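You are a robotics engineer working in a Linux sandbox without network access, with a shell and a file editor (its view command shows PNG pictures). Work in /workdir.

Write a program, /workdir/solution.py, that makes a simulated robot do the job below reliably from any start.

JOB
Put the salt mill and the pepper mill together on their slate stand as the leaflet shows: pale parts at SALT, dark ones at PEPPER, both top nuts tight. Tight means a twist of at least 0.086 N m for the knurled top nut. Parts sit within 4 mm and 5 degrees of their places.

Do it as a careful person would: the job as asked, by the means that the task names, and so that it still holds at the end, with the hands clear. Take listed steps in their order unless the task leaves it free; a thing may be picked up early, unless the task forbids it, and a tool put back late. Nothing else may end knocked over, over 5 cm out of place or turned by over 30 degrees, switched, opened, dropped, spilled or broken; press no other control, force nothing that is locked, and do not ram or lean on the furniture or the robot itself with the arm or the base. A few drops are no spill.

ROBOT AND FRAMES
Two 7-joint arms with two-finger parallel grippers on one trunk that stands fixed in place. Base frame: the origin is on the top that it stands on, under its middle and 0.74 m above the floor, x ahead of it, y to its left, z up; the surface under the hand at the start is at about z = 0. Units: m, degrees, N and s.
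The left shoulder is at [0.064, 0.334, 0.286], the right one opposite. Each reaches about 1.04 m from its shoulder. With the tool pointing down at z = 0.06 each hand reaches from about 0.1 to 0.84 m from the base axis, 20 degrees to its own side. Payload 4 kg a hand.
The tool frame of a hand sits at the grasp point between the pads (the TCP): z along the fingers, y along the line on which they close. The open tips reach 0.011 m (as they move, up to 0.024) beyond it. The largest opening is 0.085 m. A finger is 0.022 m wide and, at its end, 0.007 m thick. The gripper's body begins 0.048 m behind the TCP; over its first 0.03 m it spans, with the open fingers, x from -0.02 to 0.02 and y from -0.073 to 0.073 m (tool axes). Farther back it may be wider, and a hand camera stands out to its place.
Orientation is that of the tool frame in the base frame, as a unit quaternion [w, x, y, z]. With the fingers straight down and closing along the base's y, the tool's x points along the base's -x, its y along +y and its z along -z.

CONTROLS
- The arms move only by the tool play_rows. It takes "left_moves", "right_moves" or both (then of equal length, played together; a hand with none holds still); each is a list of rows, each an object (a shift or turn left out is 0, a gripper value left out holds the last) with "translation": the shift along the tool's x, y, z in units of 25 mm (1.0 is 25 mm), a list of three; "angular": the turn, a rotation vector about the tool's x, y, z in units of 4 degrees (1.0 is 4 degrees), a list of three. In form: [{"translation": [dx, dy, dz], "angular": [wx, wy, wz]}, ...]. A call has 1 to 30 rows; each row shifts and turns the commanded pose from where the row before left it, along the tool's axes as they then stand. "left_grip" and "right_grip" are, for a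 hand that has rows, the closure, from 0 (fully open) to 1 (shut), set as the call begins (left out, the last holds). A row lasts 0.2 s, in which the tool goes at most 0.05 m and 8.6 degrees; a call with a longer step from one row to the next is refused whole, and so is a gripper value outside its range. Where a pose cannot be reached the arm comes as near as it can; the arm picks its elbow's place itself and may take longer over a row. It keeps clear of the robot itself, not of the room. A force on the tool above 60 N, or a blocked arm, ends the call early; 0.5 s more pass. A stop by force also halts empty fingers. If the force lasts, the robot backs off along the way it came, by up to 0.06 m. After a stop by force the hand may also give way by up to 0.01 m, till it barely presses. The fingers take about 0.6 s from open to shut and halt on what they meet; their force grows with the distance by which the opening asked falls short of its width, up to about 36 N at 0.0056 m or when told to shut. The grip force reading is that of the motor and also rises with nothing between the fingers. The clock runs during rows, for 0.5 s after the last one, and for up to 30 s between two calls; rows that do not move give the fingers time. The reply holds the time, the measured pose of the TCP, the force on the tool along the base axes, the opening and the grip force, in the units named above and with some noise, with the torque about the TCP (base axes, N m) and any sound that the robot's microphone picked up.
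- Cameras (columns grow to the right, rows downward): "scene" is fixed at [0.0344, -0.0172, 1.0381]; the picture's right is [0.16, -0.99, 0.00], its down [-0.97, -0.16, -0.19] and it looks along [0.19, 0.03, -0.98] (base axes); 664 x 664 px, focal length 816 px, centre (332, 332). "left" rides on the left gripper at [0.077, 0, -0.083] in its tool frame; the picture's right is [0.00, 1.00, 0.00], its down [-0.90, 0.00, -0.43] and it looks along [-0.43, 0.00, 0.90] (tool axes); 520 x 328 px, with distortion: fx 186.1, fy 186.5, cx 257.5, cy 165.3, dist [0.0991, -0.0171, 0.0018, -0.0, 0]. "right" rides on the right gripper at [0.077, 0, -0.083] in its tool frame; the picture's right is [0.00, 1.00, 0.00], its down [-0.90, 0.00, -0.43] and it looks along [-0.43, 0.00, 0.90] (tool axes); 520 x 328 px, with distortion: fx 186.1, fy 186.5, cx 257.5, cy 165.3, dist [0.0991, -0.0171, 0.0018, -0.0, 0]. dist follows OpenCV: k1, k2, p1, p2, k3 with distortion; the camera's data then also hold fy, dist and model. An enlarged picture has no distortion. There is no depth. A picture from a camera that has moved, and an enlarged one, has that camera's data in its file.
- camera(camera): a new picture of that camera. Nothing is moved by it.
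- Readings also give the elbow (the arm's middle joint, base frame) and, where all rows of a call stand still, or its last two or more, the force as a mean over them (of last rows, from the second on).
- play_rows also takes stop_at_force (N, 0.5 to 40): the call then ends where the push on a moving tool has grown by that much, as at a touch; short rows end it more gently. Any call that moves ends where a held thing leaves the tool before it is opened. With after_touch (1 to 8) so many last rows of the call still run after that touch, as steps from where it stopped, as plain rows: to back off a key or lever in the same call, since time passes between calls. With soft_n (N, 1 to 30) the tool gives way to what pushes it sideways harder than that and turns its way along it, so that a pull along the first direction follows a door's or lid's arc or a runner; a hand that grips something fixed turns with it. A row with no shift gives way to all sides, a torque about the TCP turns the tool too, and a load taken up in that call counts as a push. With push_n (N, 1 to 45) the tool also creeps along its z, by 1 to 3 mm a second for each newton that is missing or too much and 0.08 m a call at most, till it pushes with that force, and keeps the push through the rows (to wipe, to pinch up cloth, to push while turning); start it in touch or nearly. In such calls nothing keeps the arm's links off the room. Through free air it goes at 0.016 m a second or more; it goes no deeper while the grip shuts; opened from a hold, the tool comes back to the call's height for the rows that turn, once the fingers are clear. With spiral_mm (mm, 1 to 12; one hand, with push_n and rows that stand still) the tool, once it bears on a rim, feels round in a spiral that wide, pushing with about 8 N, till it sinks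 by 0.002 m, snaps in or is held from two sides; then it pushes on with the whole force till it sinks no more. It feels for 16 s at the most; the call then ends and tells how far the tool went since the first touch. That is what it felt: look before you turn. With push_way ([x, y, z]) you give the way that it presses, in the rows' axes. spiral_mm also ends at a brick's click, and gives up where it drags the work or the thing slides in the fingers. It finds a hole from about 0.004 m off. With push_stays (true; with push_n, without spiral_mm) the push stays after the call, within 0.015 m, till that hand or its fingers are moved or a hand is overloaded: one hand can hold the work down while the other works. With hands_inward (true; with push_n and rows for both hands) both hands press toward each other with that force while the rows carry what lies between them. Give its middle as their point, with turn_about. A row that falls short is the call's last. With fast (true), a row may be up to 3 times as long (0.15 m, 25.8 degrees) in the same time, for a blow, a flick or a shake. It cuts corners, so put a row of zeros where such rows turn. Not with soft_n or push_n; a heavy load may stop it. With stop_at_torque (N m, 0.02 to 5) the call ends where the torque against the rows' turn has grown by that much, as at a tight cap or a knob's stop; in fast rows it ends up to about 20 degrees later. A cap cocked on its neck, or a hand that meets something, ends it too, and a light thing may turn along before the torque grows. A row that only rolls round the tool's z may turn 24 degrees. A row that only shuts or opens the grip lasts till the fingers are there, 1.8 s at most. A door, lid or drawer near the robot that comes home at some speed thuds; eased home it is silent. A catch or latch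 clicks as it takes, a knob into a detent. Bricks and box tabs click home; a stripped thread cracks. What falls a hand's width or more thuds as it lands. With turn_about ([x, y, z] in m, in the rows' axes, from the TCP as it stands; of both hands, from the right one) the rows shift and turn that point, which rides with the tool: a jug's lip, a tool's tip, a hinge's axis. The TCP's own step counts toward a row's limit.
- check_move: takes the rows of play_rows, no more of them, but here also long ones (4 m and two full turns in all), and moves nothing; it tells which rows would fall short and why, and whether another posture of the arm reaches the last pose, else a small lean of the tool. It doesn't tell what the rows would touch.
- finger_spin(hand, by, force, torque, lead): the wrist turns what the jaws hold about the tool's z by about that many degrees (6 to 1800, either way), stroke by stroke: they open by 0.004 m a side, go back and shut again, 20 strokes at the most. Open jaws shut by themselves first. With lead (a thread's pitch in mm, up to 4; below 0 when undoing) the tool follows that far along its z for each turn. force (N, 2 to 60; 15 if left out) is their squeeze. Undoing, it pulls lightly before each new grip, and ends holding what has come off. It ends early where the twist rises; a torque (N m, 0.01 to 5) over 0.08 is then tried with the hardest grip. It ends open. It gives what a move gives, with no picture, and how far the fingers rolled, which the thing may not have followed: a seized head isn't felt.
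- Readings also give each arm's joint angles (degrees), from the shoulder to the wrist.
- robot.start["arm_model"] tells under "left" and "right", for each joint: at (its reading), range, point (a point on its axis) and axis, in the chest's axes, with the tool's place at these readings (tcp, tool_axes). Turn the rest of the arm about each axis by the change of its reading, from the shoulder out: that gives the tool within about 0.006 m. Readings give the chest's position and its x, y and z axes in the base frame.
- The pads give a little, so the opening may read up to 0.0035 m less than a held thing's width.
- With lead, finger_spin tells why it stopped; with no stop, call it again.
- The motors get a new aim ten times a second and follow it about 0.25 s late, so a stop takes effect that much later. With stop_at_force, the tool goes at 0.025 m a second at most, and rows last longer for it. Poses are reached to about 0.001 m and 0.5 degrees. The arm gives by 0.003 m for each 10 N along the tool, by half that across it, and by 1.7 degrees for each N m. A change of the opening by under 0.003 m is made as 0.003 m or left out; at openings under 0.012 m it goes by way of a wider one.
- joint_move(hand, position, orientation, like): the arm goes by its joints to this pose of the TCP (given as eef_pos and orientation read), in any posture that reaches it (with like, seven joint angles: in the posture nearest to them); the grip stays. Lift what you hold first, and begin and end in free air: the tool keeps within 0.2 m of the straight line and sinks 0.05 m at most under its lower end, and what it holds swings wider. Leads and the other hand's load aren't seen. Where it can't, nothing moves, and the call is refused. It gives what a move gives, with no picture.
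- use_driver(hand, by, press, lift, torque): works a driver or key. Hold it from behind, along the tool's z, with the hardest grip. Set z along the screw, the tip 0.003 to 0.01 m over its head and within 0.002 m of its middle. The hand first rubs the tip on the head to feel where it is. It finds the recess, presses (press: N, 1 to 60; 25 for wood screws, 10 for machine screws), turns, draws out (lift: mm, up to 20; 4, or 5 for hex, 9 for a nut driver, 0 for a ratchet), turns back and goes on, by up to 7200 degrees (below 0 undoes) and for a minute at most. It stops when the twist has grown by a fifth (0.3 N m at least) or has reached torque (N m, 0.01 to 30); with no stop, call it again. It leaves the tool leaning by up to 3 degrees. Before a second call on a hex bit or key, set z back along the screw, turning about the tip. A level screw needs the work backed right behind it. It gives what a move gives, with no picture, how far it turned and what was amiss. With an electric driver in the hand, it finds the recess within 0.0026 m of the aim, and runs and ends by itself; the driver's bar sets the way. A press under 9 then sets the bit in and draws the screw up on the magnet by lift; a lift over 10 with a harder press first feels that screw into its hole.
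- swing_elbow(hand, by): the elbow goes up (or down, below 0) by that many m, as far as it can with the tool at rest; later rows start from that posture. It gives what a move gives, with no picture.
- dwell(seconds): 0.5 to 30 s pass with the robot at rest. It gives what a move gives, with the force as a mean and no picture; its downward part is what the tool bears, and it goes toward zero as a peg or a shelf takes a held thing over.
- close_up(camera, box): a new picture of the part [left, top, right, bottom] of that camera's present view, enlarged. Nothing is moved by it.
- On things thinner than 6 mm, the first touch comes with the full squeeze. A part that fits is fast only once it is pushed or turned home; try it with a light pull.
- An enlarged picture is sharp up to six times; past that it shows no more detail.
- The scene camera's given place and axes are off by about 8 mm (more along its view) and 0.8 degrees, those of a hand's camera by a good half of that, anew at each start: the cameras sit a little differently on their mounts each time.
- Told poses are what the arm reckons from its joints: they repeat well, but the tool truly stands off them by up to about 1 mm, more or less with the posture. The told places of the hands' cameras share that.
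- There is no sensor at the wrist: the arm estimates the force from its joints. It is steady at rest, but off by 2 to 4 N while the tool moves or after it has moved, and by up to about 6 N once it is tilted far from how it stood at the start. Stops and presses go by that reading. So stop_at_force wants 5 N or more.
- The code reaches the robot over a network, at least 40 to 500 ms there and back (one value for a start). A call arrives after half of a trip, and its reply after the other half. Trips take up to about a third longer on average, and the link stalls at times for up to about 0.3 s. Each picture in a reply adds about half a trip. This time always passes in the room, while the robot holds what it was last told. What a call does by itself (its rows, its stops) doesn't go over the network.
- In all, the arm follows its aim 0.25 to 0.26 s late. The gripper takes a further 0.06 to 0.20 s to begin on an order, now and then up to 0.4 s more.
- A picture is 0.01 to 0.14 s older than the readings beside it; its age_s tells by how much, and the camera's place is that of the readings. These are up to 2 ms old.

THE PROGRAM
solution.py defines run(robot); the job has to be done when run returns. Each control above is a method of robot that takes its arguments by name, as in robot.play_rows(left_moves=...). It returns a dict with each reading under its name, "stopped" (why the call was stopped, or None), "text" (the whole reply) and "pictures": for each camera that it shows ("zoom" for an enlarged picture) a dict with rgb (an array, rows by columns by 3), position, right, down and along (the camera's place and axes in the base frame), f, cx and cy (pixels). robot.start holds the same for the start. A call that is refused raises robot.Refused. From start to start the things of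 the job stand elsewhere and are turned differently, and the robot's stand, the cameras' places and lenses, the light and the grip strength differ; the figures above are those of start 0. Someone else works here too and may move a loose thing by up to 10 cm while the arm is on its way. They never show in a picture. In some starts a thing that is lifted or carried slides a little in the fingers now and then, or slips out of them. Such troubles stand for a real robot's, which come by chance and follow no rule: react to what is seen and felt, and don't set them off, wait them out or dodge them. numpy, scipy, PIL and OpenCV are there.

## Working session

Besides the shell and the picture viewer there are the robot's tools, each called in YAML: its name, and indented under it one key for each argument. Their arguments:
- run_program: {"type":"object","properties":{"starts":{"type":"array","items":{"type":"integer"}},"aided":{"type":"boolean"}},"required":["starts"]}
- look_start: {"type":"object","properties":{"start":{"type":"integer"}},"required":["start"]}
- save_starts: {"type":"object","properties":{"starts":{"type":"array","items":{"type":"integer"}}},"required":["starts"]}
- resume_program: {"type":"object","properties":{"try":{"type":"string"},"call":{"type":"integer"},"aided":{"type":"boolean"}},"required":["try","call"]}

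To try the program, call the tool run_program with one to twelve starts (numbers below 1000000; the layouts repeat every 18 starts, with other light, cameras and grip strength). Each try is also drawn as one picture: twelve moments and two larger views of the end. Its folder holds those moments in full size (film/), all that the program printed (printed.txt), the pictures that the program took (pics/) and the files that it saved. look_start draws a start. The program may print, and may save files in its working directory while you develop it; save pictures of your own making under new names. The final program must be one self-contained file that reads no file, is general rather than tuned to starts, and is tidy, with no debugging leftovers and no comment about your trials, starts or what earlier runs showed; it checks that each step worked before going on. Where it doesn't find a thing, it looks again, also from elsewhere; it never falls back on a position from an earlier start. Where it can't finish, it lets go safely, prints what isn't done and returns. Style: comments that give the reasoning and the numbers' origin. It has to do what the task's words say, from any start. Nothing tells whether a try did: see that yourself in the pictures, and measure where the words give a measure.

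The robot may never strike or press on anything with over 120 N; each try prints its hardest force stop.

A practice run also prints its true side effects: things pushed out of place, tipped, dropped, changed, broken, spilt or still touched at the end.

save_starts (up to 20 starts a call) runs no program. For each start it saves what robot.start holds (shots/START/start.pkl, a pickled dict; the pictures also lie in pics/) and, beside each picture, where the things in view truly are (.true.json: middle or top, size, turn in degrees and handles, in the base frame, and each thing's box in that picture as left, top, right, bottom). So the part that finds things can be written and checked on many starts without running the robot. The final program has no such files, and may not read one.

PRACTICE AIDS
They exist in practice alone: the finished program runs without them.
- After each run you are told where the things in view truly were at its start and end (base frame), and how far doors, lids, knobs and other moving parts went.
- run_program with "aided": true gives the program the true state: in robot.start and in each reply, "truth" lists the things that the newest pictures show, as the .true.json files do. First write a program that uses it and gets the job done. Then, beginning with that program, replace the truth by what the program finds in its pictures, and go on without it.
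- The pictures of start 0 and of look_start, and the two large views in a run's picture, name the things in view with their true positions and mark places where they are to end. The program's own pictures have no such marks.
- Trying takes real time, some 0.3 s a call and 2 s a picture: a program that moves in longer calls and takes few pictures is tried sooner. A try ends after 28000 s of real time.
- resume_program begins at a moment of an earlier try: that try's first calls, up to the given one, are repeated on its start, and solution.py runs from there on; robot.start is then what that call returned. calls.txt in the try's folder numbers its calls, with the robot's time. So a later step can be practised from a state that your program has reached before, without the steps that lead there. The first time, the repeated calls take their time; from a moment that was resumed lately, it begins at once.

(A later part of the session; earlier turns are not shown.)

View /workdir/v/a.png

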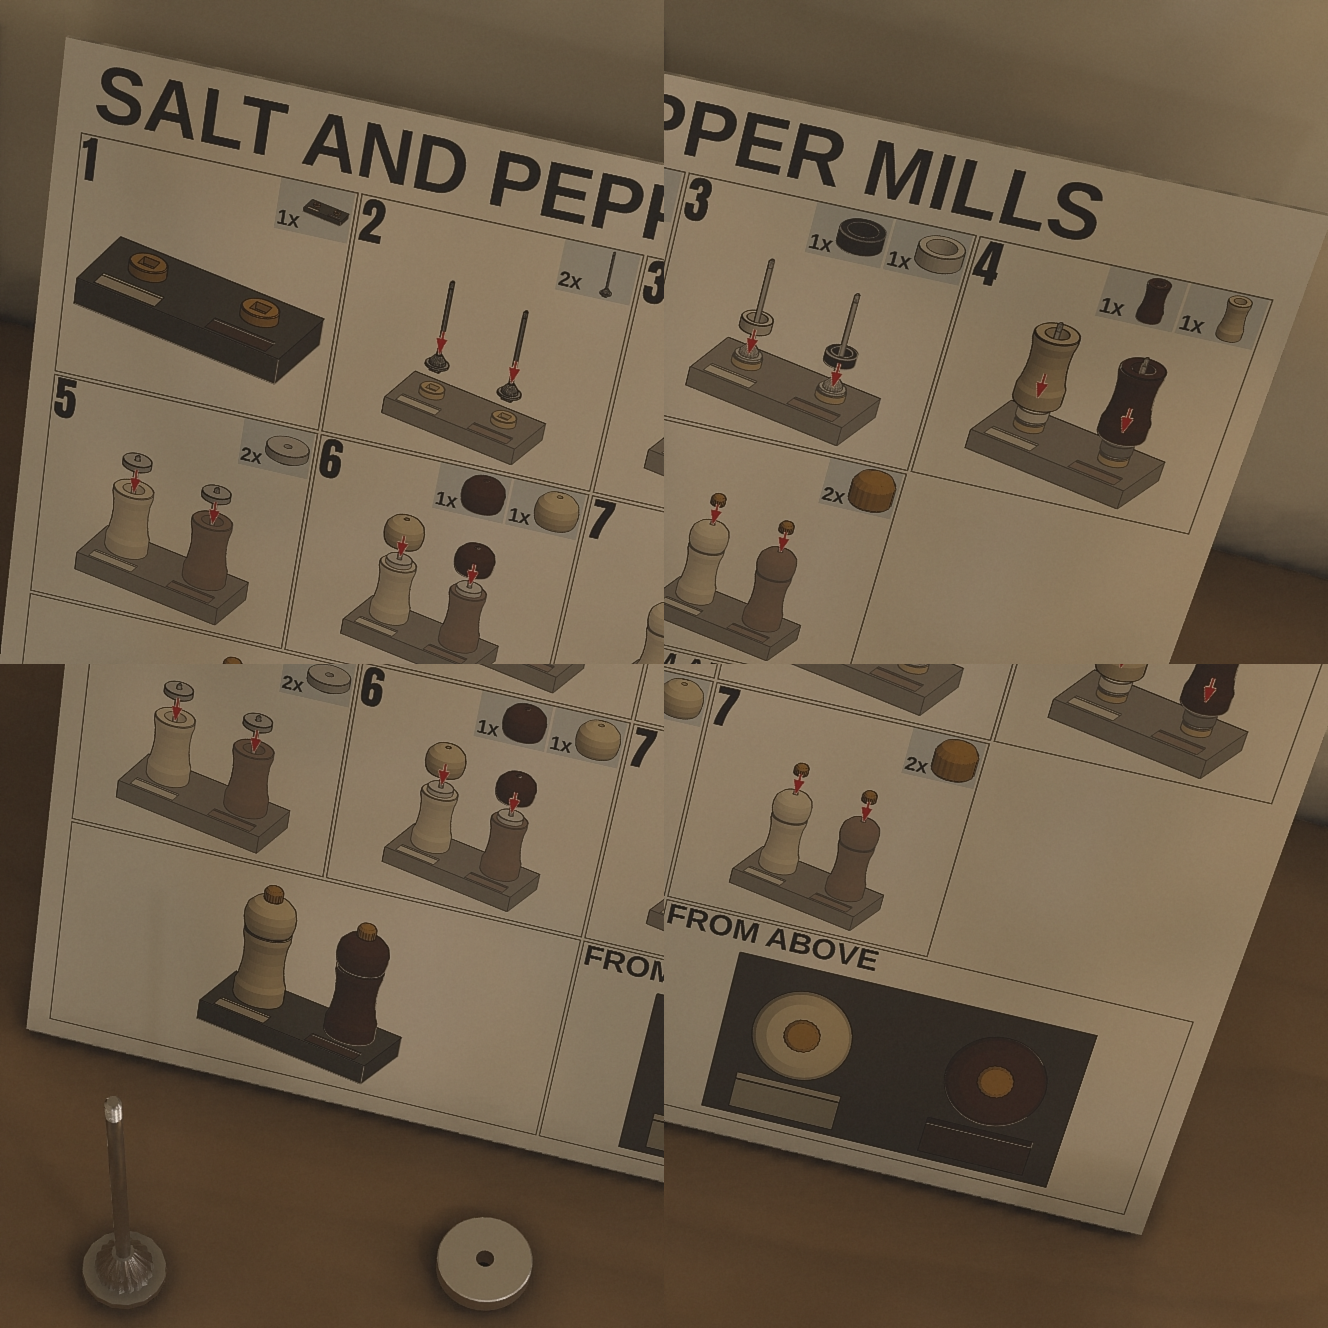

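View /workdir/v/b.png

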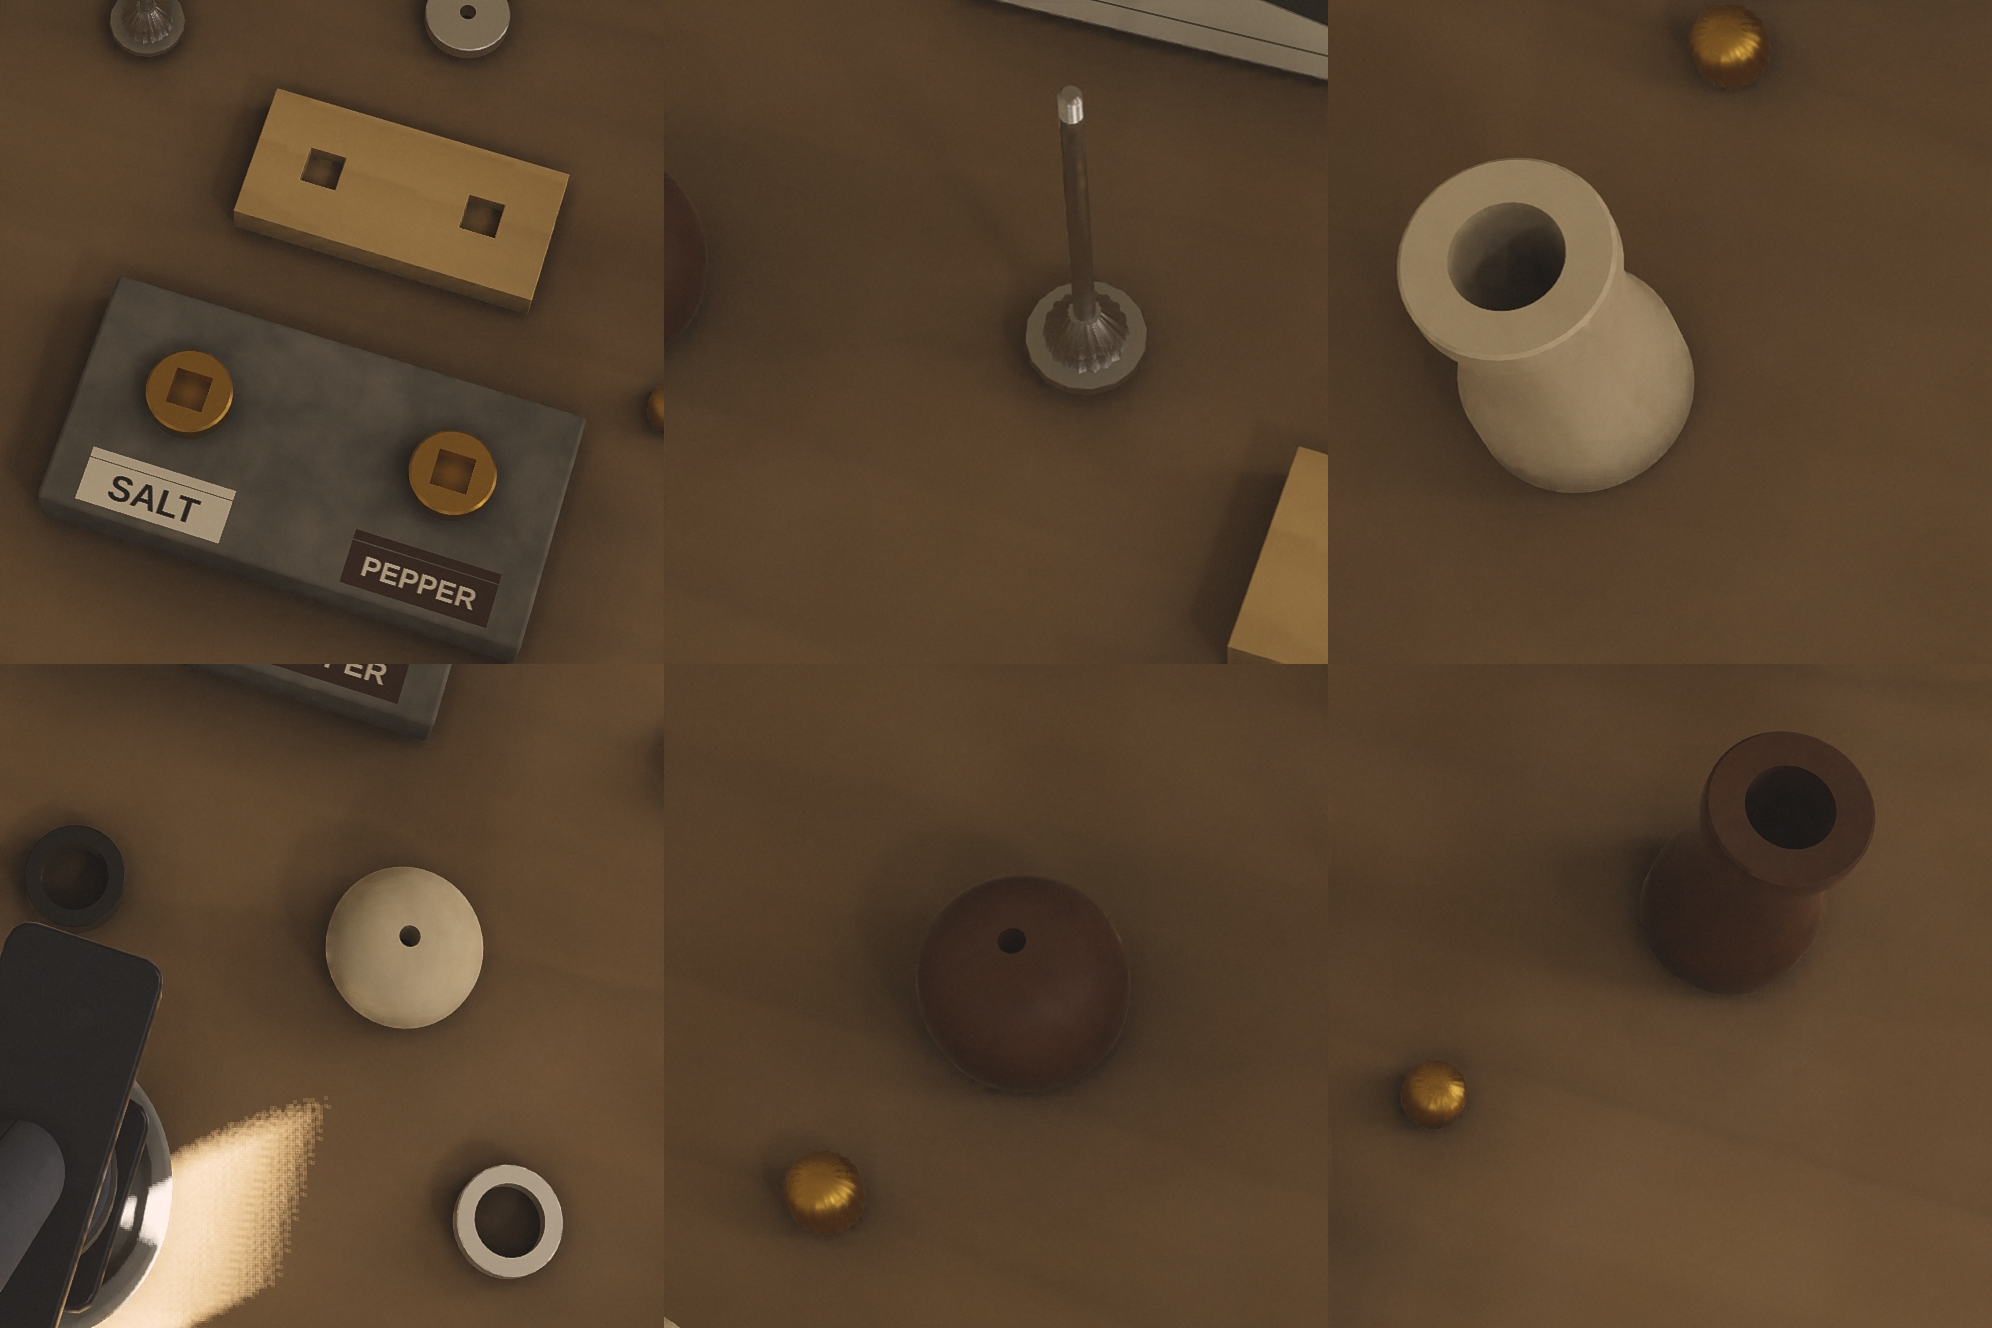

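View /workdir/runs/003_start6/film.png

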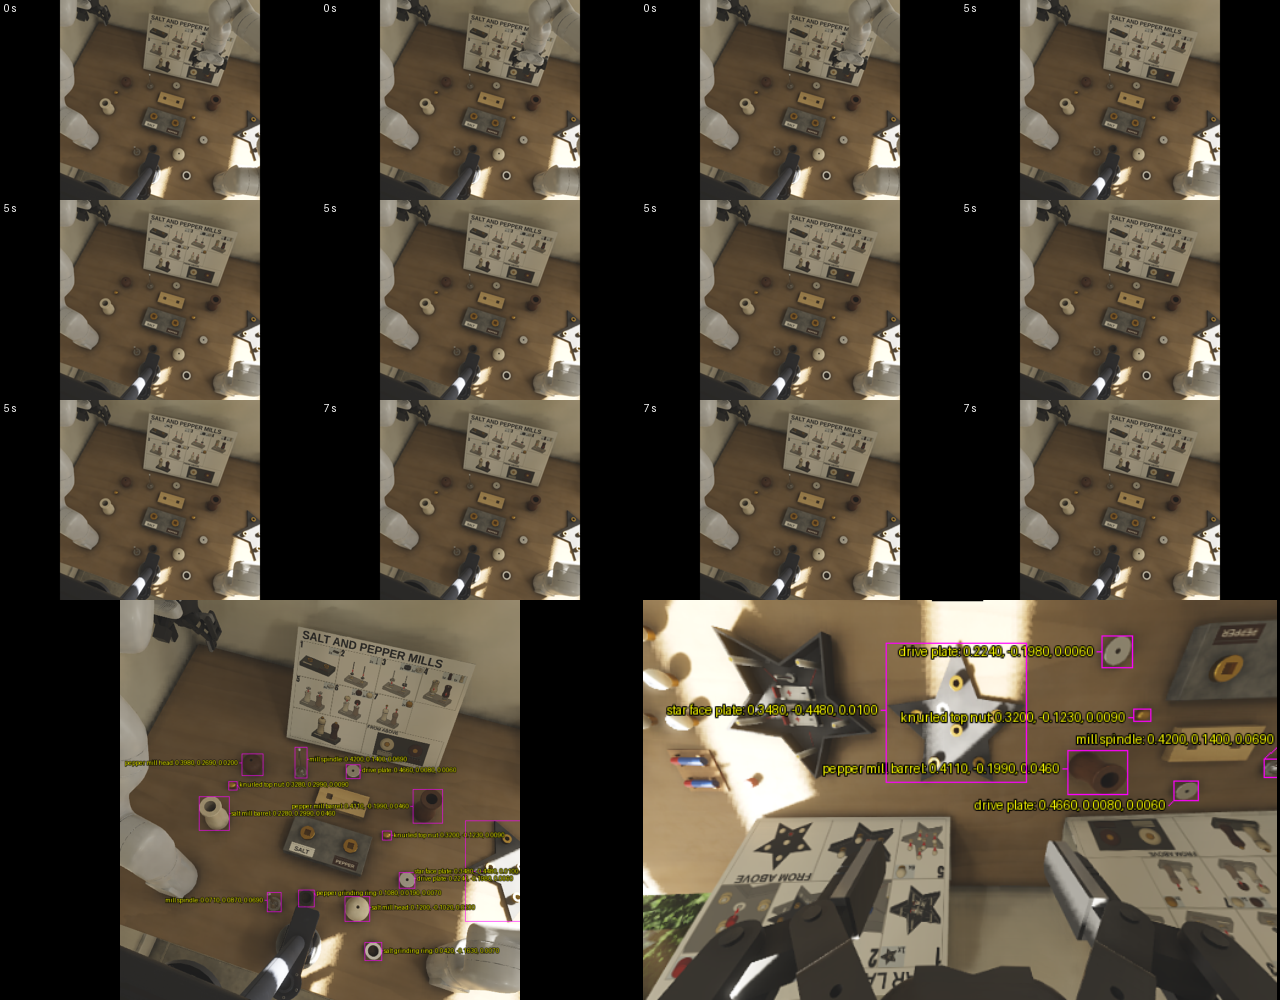

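```bash
mkdir -p /workdir/dev; cd /workdir/dev; cat > base.py <<'E'
import numpy as np, cv2, json, pickle
from scipy.spatial.transform import Rotation as Rot
def q2R(q): return Rot.from_quat([q[1],q[2],q[3],q[0]]).as_matrix()
def R2q(R):
    x,y,z,w=Rot.from_matrix(R).as_quat(); return [float(w),float(x),float(y),float(z)]
def rv(v): return Rot.from_rotvec(v).as_matrix()
def unit(v): v=np.asarray(v,float); return v/np.linalg.norm(v)
def tool(yaw,tilt=0.0,roll=0.0):
    """yaw: azimuth (deg) of the camera side (tool x); tilt>0 leans hand's body toward the camera side."""
    a=np.radians(yaw); x=np.array([np.cos(a),np.sin(a),0]); z=np.array([0,0,-1.]); y=np.cross(z,x)
    R=np.column_stack([x,y,z])
    return R@rv([0,-np.radians(tilt),0])@rv([np.radians(roll),0,0])
class Chain:
    def __init__(s,m,chest,axes):
        A=np.array(axes).T
        s.q0=np.array(m['at']); s.lo,s.hi=np.array(m['range']).T
        s.P=np.array(m['point'])@A.T+chest; s.W=np.array(m['axis'])@A.T; s.W/=np.linalg.norm(s.W,axis=1)[:,None]
        s.p0=A@np.array(m['tcp'])+chest
        s.R0=Rot.from_matrix(A@np.array(m['tool_axes']).T).as_matrix()
    def fk(s,q):
        R=np.eye(3); t=np.zeros(3); P=[];W=[]
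        Rs=Rot.from_rotvec(s.W*np.radians(np.asarray(q)-s.q0)[:,None]).as_matrix()
        for i in range(7):
            P.append(R@s.P[i]+t); W.append(R@s.W[i])
            t=t+R@(s.P[i]-Rs[i]@s.P[i]); R=R@Rs[i]
        return R@s.p0+t,R@s.R0,np.array(P),np.array(W)
class Bot:
    def __init__(s,robot):
        s.r=robot; s.last=robot.start
    def pose(s,h): return np.array(s.last[h+'_eef_pos']),q2R(s.last[h+'_orientation'])
    def keep(s,r):
        s.last=r
        if r['stopped']: print('STOP',r['stopped'])
        return r
    def rows(s,p0,R0,p1,R1,step=0.03,ang=8,n=None):
        w=Rot.from_matrix(R0.T@R1).as_rotvec()
        n=n or int(max(1,np.ceil(np.linalg.norm(p1-p0)/step),np.ceil(np.degrees(np.linalg.norm(w))/ang)))
        out=[]
        for i in range(n):
            R=R0@rv(w*i/n)
            out.append({'translation':(R.T@(p1-p0)/n/0.025).tolist(),'angular':(np.degrees(w)/n/4).tolist()})
        return out
    def go(s,h,p=None,R=None,grip=None,step=0.03,tail=0,**k):
        p0,R0=s.pose(h); p=p0 if p is None else np.array(p,float); R=R0 if R is None else R
        rows=s.rows(p0,R0,p,R,step)+[{}]*tail
        if grip is not None: k[h+'_grip']=grip
        for i in range(0,len(rows),30):
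            r=s.keep(s.r.play_rows(**{h+'_moves':rows[i:i+30]},**k))
            if r['stopped']: break
        p1,R1=s.pose(h)
        print('go',h,p.round(4),'err',((p1-p)*1e3).round(1),round(np.degrees(Rot.from_matrix(R.T@R1).magnitude()),2),'F',r[h+'_contact_force'],'open',r[h+'_opening'],r[h+'_grip_force'],'q',r[h+'_joint angles'],'t',r['clock'])
        return r
    def jm(s,h,p,R,like=None):
        k={} if like is None else {'like':list(map(float,like))}
        try: r=s.keep(s.r.joint_move(hand=h,position=list(map(float,p)),orientation=R2q(R),**k))
        except s.r.Refused as e:
            print('refused',p,e); return None
        print('jm',h,r[h+'_eef_pos'],r[h+'_joint angles'],r['clock']); return r
    def cam(s,c): return s.r.camera(camera=c)['pictures'][c]
    def zoom(s,c,box): return s.r.close_up(camera=c,box=[float(b) for b in box])['pictures']['zoom']
    def zoom_at(s,c,P,half,pic=None):
        pic=pic or s.cam(c); u=project(pic,np.array([P]))[0]
        return s.zoom(c,[u[0]-half*1.585,u[1]-half,u[0]+half*1.585,u[1]+half] if c!='scene' else [u[0]-half,u[1]-half,u[0]+half,u[1]+half])
def project(c,P):
    d=np.asarray(P,float)-c['position']; z=d@np.array(c['along']); x=d@np.array(c['right'])/z; y=d@np.array(c['down'])/z
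    if 'dist' in c:
        k1,k2,p1,p2,k3=c['dist']; r2=x*x+y*y; g=1+r2*(k1+r2*(k2+r2*k3))
        x,y=x*g+2*p1*x*y+p2*(r2+2*x*x),y*g+p1*(r2+2*y*y)+2*p2*x*y
    return np.stack([c['cx']+c['f']*x,c['cy']+c.get('fy',c['f'])*y],-1)
def load(path):
    c=json.load(open(path[:-4]+'.json')); c={k:(np.array(v) if isinstance(v,list) else v) for k,v in c.items()}
    c['rgb']=cv2.imread(path)[:,:,::-1].copy(); return c
E
cat > mont.py <<'E'
import sys,glob
from PIL import Image,ImageDraw
import numpy as np
out,cols=sys.argv[1],int(sys.argv[2]); fs=sys.argv[3:]
gain=1.0; sc=1.0
while fs[0][:2] in('g=','s='):
    if fs[0][0]=='g': gain=float(fs[0][2:])
    else: sc=float(fs[0][2:])
    fs=fs[1:]
ims=[Image.open(f).convert('RGB') for f in fs]
ims=[i.resize((int(i.width*sc),int(i.height*sc)),Image.LANCZOS) for i in ims]
w=max(i.width for i in ims);h=max(i.height for i in ims)
m=Image.new('RGB',(w*cols,h*((len(ims)+cols-1)//cols)))
for k,(i,f) in enumerate(zip(ims,fs)):
    i=Image.fromarray(np.clip(np.array(i)*gain,0,255).astype('uint8'))
    ImageDraw.Draw(i).text((3,3),f.split('/')[-1][:-4],fill=(0,255,0))
    m.paste(i,(w*(k%cols),h*(k//cols)))
m.save(out)
E
cd ..; cat > solution.py <<'E'
import sys; sys.path.insert(0,'/workdir/dev')
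from base import *
def run(robot):
    b=Bot(robot)
    # start 0: look around with the left hand
    h='left'
    b.jm('right',[0.35,-0.42,0.35],tool(180))
    b.cam('scene')
    # look at the trunk from the front-left
    b.jm(h,[0.25,0.22,0.25],tool(45,40))
    b.cam(h)
    b.jm(h,[0.25,0.22,0.25],tool(45,70))
    b.cam(h)
    b.jm('right',[0.25,-0.25,0.25],tool(-45,60))
    b.cam('right')
    b.jm('right',[0.25,-0.1,0.3],tool(-90,60))
    b.cam('right')
    b.cam(h)
    b.cam('scene')
E
```

```text
(no output)
```

run_program:
  starts: [0]

```text
start 0: the program ran to its end; ended at 28 s after 12 calls; force stops 0; side effects: none; picture: runs/004_start0/film.png
truly, at the start (base frame, m): mill spindle middle [0.464, -0.028, 0.046], turned 83.0 degrees; salt grinding ring middle [0.315, -0.239, 0.007], turned -28.0 degrees; salt mill barrel middle [0.235, 0.261, 0.046], turned -121.0 degrees; drive plate middle [0.263, 0.164, 0.006], turned 172.0 degrees; salt mill head middle [0.406, -0.207, 0.02], turned -28.0 degrees; mill spindle middle [0.051, 0.109, 0.069], turned 74.0 degrees; pepper grinding ring middle [0.097, 0.003, 0.007], turned -3.0 degrees; pepper mill barrel middle [0.202, -0.241, 0.046], turned 94.0 degrees; drive plate middle [0.324, -0.161, 0.006], turned 89.0 degrees; pepper mill head middle [0.375, 0.216, 0.02], turned -66.0 degrees; knurled top nut middle [0.277, -0.012, 0.009], turned 66.0 degrees; knurled top nut middle [0.156, -0.179, 0.009], turned 15.0 degrees; leaflet middle [0.571, 0.041, 0.133], turned -87.0 degrees; spindle block middle [0.369, -0.008, 0.009], turned -99.0 degrees; slate mill stand middle [0.198, -0.04, 0.018], turned -90.0 degrees
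truly, at the end (base frame, m): mill spindle middle [0.464, -0.028, 0.046], turned 83.0 degrees; salt grinding ring middle [0.315, -0.239, 0.007], turned -28.0 degrees; salt mill barrel middle [0.235, 0.261, 0.046], turned -121.0 degrees; drive plate middle [0.263, 0.164, 0.006], turned 172.0 degrees; salt mill head middle [0.406, -0.207, 0.02], turned -28.0 degrees; mill spindle middle [0.051, 0.109, 0.069], turned 74.0 degrees; pepper grinding ring middle [0.097, 0.003, 0.007], turned -3.0 degrees; pepper mill barrel middle [0.202, -0.241, 0.046], turned 94.0 degrees; drive plate middle [0.324, -0.161, 0.006], turned 89.0 degrees; pepper mill head middle [0.375, 0.216, 0.02], turned -66.0 degrees; knurled top nut middle [0.277, -0.012, 0.009], turned 66.0 degrees; knurled top nut middle [0.156, -0.179, 0.009], turned 15.0 degrees; slate mill stand middle [0.198, -0.04, 0.018], turned -90.0 degrees; spindle block middle [0.369, -0.008, 0.009], turned -99.0 degrees; leaflet middle [0.571, 0.041, 0.133], turned -87.0 degrees
jm right [0.3506, -0.4202, 0.3496] [96.9, -41.9, 62.1, 100.8, 36.6, 99.8, 144.7] 4.9
jm left [0.2498, 0.2204, 0.2499] [-15.7, 13.9, -12.2, 117.9, -22.8, 80.8, -31.8] 12.1
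jm left [0.2502, 0.2197, 0.2499] [-26.6, 37.9, -18.6, 112.8, -25.8, 91.7, -25.0] 14.5
jm right [0.2497, -0.2501, 0.25] [-12.1, 28.8, 5.7, 113.8, -25.4, 94.9, -14.8] 23.8
jm right [0.2499, -0.0998, 0.2995] [-45.1, 1.9, -34.0, 141.6, -62.1, 71.7, -38.2] 27.0
```

```bash
cd /workdir; R=runs/004_start0/pics; ls $R/*.png; python3 dev/mont.py v/a.png 3 g=1.4 s=1.2 $R/004_left.png $R/006_left.png $R/008_right.png $R/010_right.png $R/011_left.png; cat shots/0/pics/000_scene.true.json | head -c 100
```

```text
runs/004_start0/pics/000_left.png
runs/004_start0/pics/000_right.png
runs/004_start0/pics/000_scene.png
runs/004_start0/pics/002_scene.png
runs/004_start0/pics/005_left.png
runs/004_start0/pics/007_left.png
runs/004_start0/pics/010_right.png
runs/004_start0/pics/012_right.png
runs/004_start0/pics/013_left.png
runs/004_start0/pics/014_scene.png
{"time_s": 0.0, "things": [{"name": "mill spindle", "centre": [0.464, -0.028, 0.046], "size": [0.033Traceback (most recent call last):
  File "/workdir/dev/mont.py", line 10, in <module>
    ims=[Image.open(f).convert('RGB') for f in fs]
         ~~~~~~~~~~^^^
    fp = builtins.open(filename, "rb")
FileNotFoundError: [Errno 2] No such file or directory: 'runs/004_start0/pics/004_left.png'
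```

View /workdir/v/a.png

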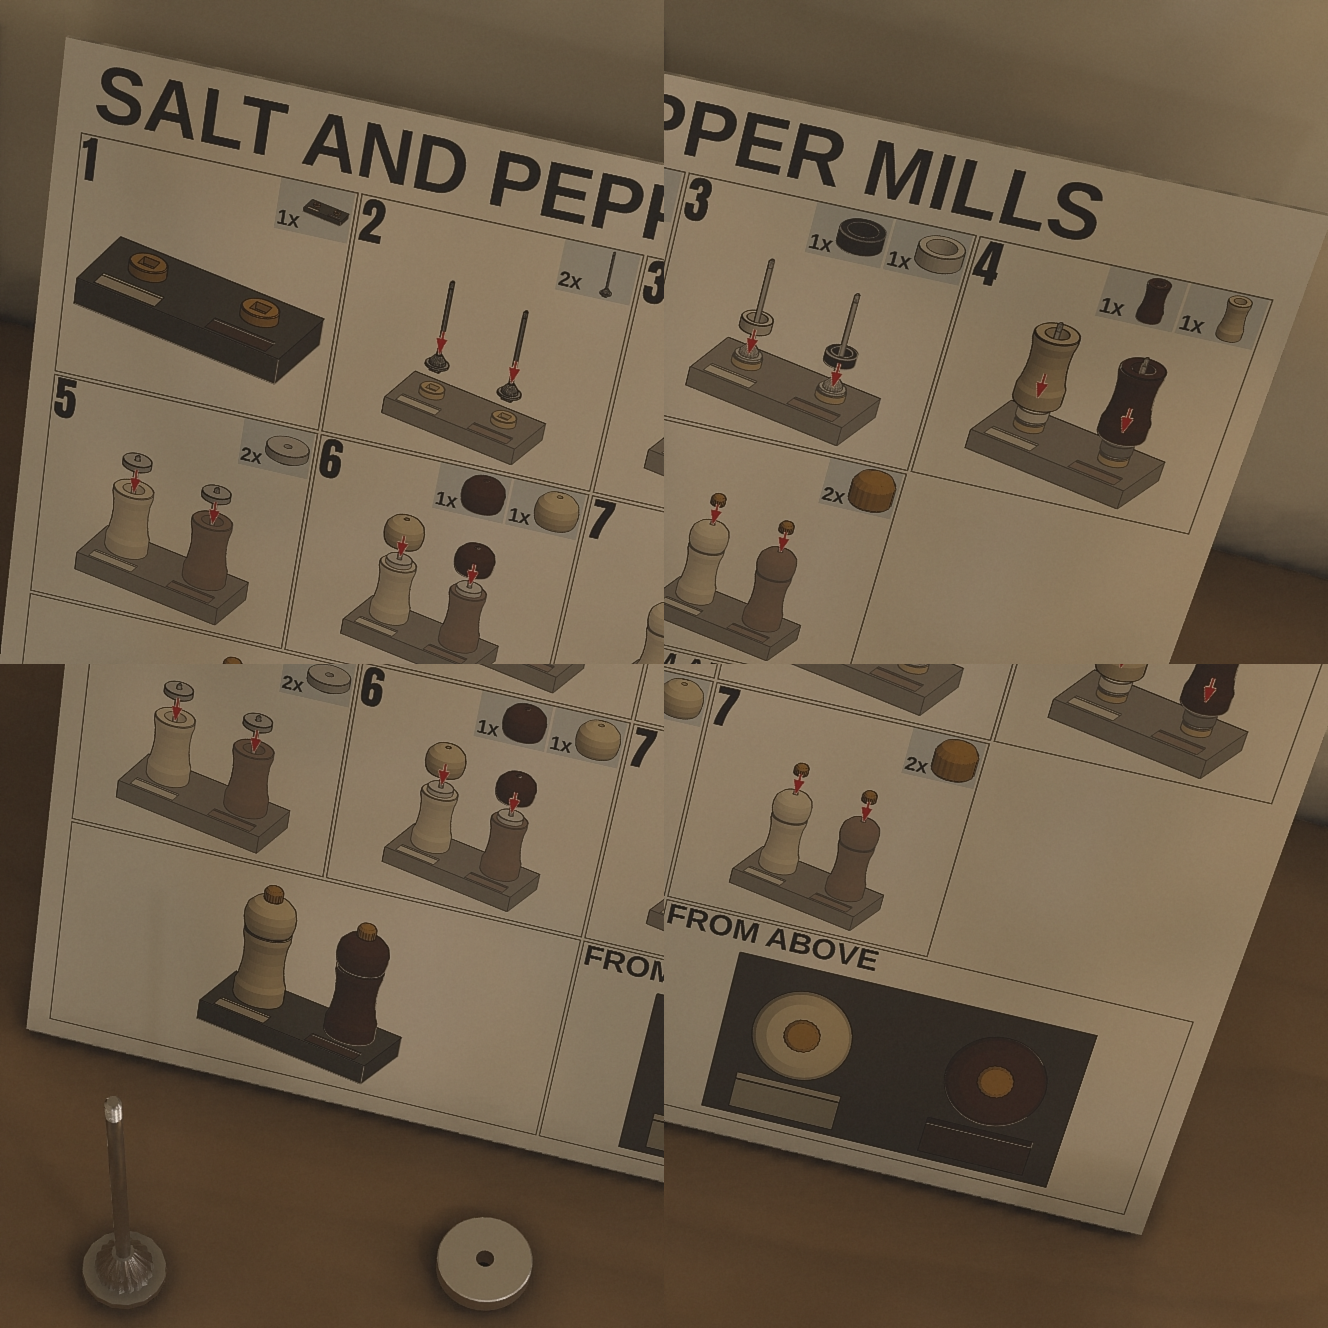

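```bash
cd /workdir; R=runs/004_start0/pics; python3 dev/mont.py v/a.png 3 g=1.4 s=1.2 $R/005_left.png $R/007_left.png $R/010_right.png $R/012_right.png $R/013_left.png
```

```text
(no output)
```

View /workdir/v/a.png

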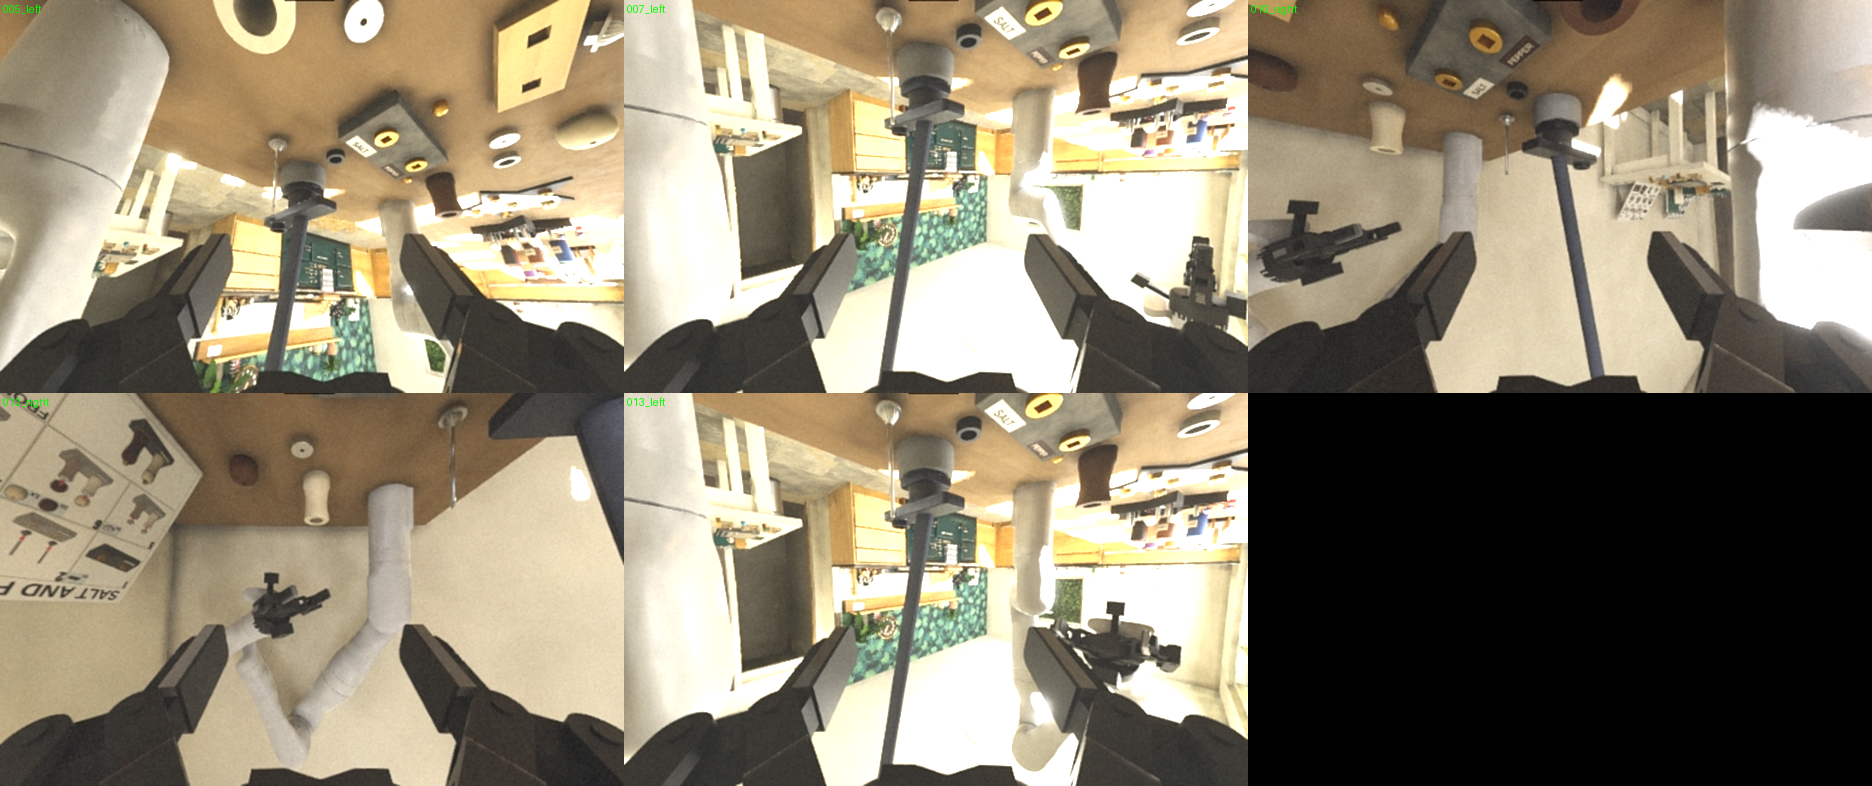

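```bash
cd /workdir; cat >> dev/base.py <<'E'
CAM=np.array([0.077,0,-0.083])
def viewpose(target,dist,yaw,tilt):
    R=tool(yaw,tilt); a=R@unit([-0.43,0,0.9])
    return np.array(target)-a*dist-R@CAM,R
E
cat > solution.py <<'E'
import sys; sys.path.insert(0,'/workdir/dev')
from base import *
def run(robot):
    b=Bot(robot); h='left'; v='right'
    S=np.array([0.28,0.12,0.26])
    b.jm(v,[0.3,-0.2,0.3],tool(-90,30))
    b.jm(h,S,tool(90))
    b.jm(v,*viewpose(S+[0,0,0.06],0.26,-90,64.5))
    b.zoom(v,[60,0,460,328])
    b.go(h,grip=1,tail=5); b.zoom(v,[60,0,460,328]); b.cam(h)
    b.go(h,R=tool(180),grip=0,tail=5); b.zoom(v,[60,0,460,328])
    b.go(h,R=tool(90))
    for name,xy,z,dz,half in [('plate',(0.28,0.175),0.015,-0.009,40),('nut',(0.222,0.148),0.02,-0.009,28),('head',(0.429,0.172),0.022,-0.002,45),('barrel',(0.353,0.322),0.075,-0.03,70),('ring',(0.132,0.114),0.02,-0.012,40),('spindle',(0.348,-0.108),0.118,-0.05,95)]:
        print(name)
        b.go(v,*viewpose(S+[0,-0.22,0.08],0.19,-90,64.5))
        yaw=90 if name!='ring' else 45
        b.go(h,[*xy,0.22],tool(yaw),grip=0)
        b.go(h,[*xy,z+0.05]); b.zoom_at(h,[*xy,z],50)
        b.go(h,[*xy,z],step=0.01)
        b.go(h,grip=1,tail=5)
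        b.zoom(h,[130,130,390,294])
        b.go(h,[*xy,0.26],step=0.02)
        b.go(h,S,tool(90))
        b.cam(h)
        b.go(v,*viewpose(S+[0,0,dz],0.19,-90,64.5))
        b.zoom(v,[257.5-half*1.585,165-half,257.5+half*1.585,165+half])
        if name=='spindle':
            for z2 in(-0.105,0.0):
                b.go(v,*viewpose(S+[0,0,z2],0.17,-90,64.5))
                b.zoom(v,[257.5-28*1.585,165-28,257.5+28*1.585,165+28])
            dz=-0.11;half=28
        b.go(v,*viewpose(S+[0,0,dz],0.21,-90,64.5))
        b.go(h,R=tool(90,45))
        P=S+tool(90,45)[:,2]*(-dz)
        b.zoom_at(v,P,half)
        b.go(h,R=tool(90))
        b.go(v,*viewpose(S+[0,-0.22,0.08],0.19,-90,64.5))
        b.go(h,[*xy,0.26],tool(yaw))
        b.go(h,[*xy,z+0.02]); b.go(h,[*xy,z],step=0.005)
        b.go(h,grip=0,tail=5)
        b.go(h,[*xy,0.22])
E
```

```text
(no output)
```

run_program:
  starts: [4]
  aided: true

```text
start 4: the program ran to its end; ended at 296 s after 158 calls; force stops 3, the hardest at 70 N; side effects: none; picture: runs/005_start4/film.png
truly, at the start (base frame, m): mill spindle middle [0.175, 0.321, 0.069], turned 168.0 degrees; salt grinding ring middle [0.164, -0.206, 0.007], turned -122.0 degrees; salt mill barrel middle [0.353, 0.322, 0.046], turned -135.0 degrees; drive plate middle [0.28, 0.175, 0.006], turned -112.0 degrees; salt mill head middle [0.455, 0.0, 0.02], turned 25.0 degrees; mill spindle middle [0.348, -0.108, 0.069], turned -27.0 degrees; pepper grinding ring middle [0.132, 0.114, 0.007], turned 154.0 degrees; pepper mill barrel middle [0.085, -0.189, 0.046], turned 20.0 degrees; drive plate middle [0.095, 0.012, 0.006], turned 92.0 degrees; pepper mill head middle [0.429, 0.172, 0.02], turned -23.0 degrees; knurled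 top nut middle [0.222, 0.148, 0.009], turned 73.0 degrees; knurled top nut middle [0.142, -0.012, 0.009], turned -14.0 degrees; spindle block middle [0.373, 0.01, 0.009], turned -90.0 degrees; slate mill stand middle [0.248, 0.01, 0.018], turned -90.0 degrees; leaflet middle [0.618, 0.022, 0.133], turned -87.0 degrees
truly, at the end (base frame, m): mill spindle middle [0.175, 0.321, 0.069], turned 168.0 degrees; salt grinding ring middle [0.164, -0.206, 0.007], turned -122.0 degrees; salt mill barrel middle [0.353, 0.321, 0.046], turned -135.0 degrees; drive plate middle [0.281, 0.176, 0.006], turned -112.0 degrees; salt mill head middle [0.455, 0.0, 0.02], turned 25.0 degrees; mill spindle middle [0.24, -0.023, 0.032], turned -112.0 degrees; pepper grinding ring middle [0.132, 0.114, 0.007], turned 154.0 degrees; pepper mill barrel middle [0.085, -0.189, 0.046], turned 20.0 degrees; drive plate middle [0.095, 0.012, 0.006], turned 92.0 degrees; pepper mill head middle [0.436, 0.104, 0.02], turned 23.0 degrees; knurled top nut middle [0.222, 0.148, 0.009], turned 75.0 degrees; knurled top nut middle [0.142, -0.012, 0.009], turned -14.0 degrees; spindle block middle [0.373, 0.01, 0.009], turned -90.0 degrees; slate mill stand middle [0.248, 0.01, 0.018], turned -90.0 degrees; leaflet middle [0.618, 0.022, 0.133], turned -87.0 degrees; star face plate middle [0.348, -0.448, 0.01], turned -54.0 degrees
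6, 34.1, -27.3, 71.9, 15.5, 77.5, -158.2] t 254.9
go left [0.28 0.12 0.26] err [0.8 0.2 0.1] 0.2 F [1.5, 0.0, -1.4] open 0.006 32.9 q [19.1, 4.0, -25.5, 112.1, 1.8, 64.3, -135.5] t 257.4
go right [0.28   0.0381 0.2436] err [ 0.7 -1.1 -0.6] 0.21 F [-1.3, -2.1, -1.2] open 0.0853 0.2 q [4.1, 22.8, -22.1, 142.4, -105.3, 50.9, -14.8] t 260.7
go right [0.28   0.0581 0.1887] err [ 0.9  0.1 -0.6] 0.2 F [-0.8, -1.3, -1.0] open 0.0853 0.0 q [11.6, 35.7, -19.4, 143.4, -119.2, 53.4, 3.6] t 262.4
go right [0.28   0.0581 0.2937] err [-0.1 -0.2  0.7] 0.46 F [-0.4, -2.2, -1.7] open 0.0853 0.0 q [4.5, 13.2, -25.4, 137.3, -99.8, 48.4, -32.2] t 264.6
go right [0.28   0.0181 0.1836] err [1.6 1.  0.1] 0.41 F [-0.7, -1.3, -1.3] open 0.0853 0.0 q [-27.5, 65.4, -72.9, 144.8, -175.1, 20.5, 73.0] t 272.0
go left [0.2809 0.1196 0.26  ] err [-0.6 -0.1  0. ] 0.26 F [1.1, 0.1, -0.8] open 0.006 33.3 q [-1.7, 0.3, 0.7, 136.0, -54.2, 60.4, -52.5] t 274.4
go left [0.2803 0.1195 0.26  ] err [-0.4  1.3  0.3] 0.4 F [-0.5, 0.2, -2.4] open 0.006 33.4 q [18.4, 3.8, -26.1, 112.3, 1.6, 64.2, -134.9] t 278.5
go right [ 0.28   -0.1819  0.3736] err [   1.5  187.5 -177.3] 0.36 F [-2.2, -0.4, -1.1] open 0.0853 0.0 q [-31.8, 63.3, -75.6, 145.1, -174.8, 16.6, 71.4] t 279.5
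STOP stopped in row 8 (left hand): the arm was blocked (hand on the other arm); the commanded pose is now the measured one
go left [ 0.348 -0.108  0.26 ] err [-13.2  37.8   3.1] 7.53 F [0.4, 1.8, 0.7] open 0.006 33.8 q [41.8, 34.0, -25.4, 71.5, 13.4, 84.9, -157.6] t 282.5
STOP stopped in row 4 (right hand): the force on the tool passed its limit at 70 N (the readings are from after the stop) (hand on the other arm); the commanded pose is now the measured one
go left [ 0.348 -0.108  0.138] err [ -5.5  26.2 100.5] 1.46 F [0.2, 2.9, 1.1] open 0.0057 33.7 q [41.8, 37.8, -25.7, 69.8, 14.0, 84.1, -157.9] t 284.2
STOP stopped in row 13 (right hand): the force on the tool passed its limit at 64 N (the readings are from after the stop) (hand on the other arm); the commanded pose is now the measured one
go left [ 0.348 -0.108  0.118] err [ 1.7 13.6 95.7] 1.03 F [0.3, 2.0, -1.2] open 0.0057 33.5 q [42.4, 40.0, -24.8, 70.3, 14.3, 80.4, -157.9] t 287.6
go left [ 0.3497 -0.0944  0.2137] err [20.4  6.3 -3.6] 1.46 F [32.4, 2.2, -11.2] open 0.0803 0.1 q [41.3, 40.7, -23.9, 69.3, 14.9, 80.3, -157.3] t 294.4
go left [ 0.348 -0.108  0.22 ] err [11.8  6.6  5.7] 2.68 F [28.9, 8.0, 1.1] open 0.0819 0.0 q [44.5, 40.1, -23.9, 67.3, 16.8, 82.5, -159.7] t 295.7
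```

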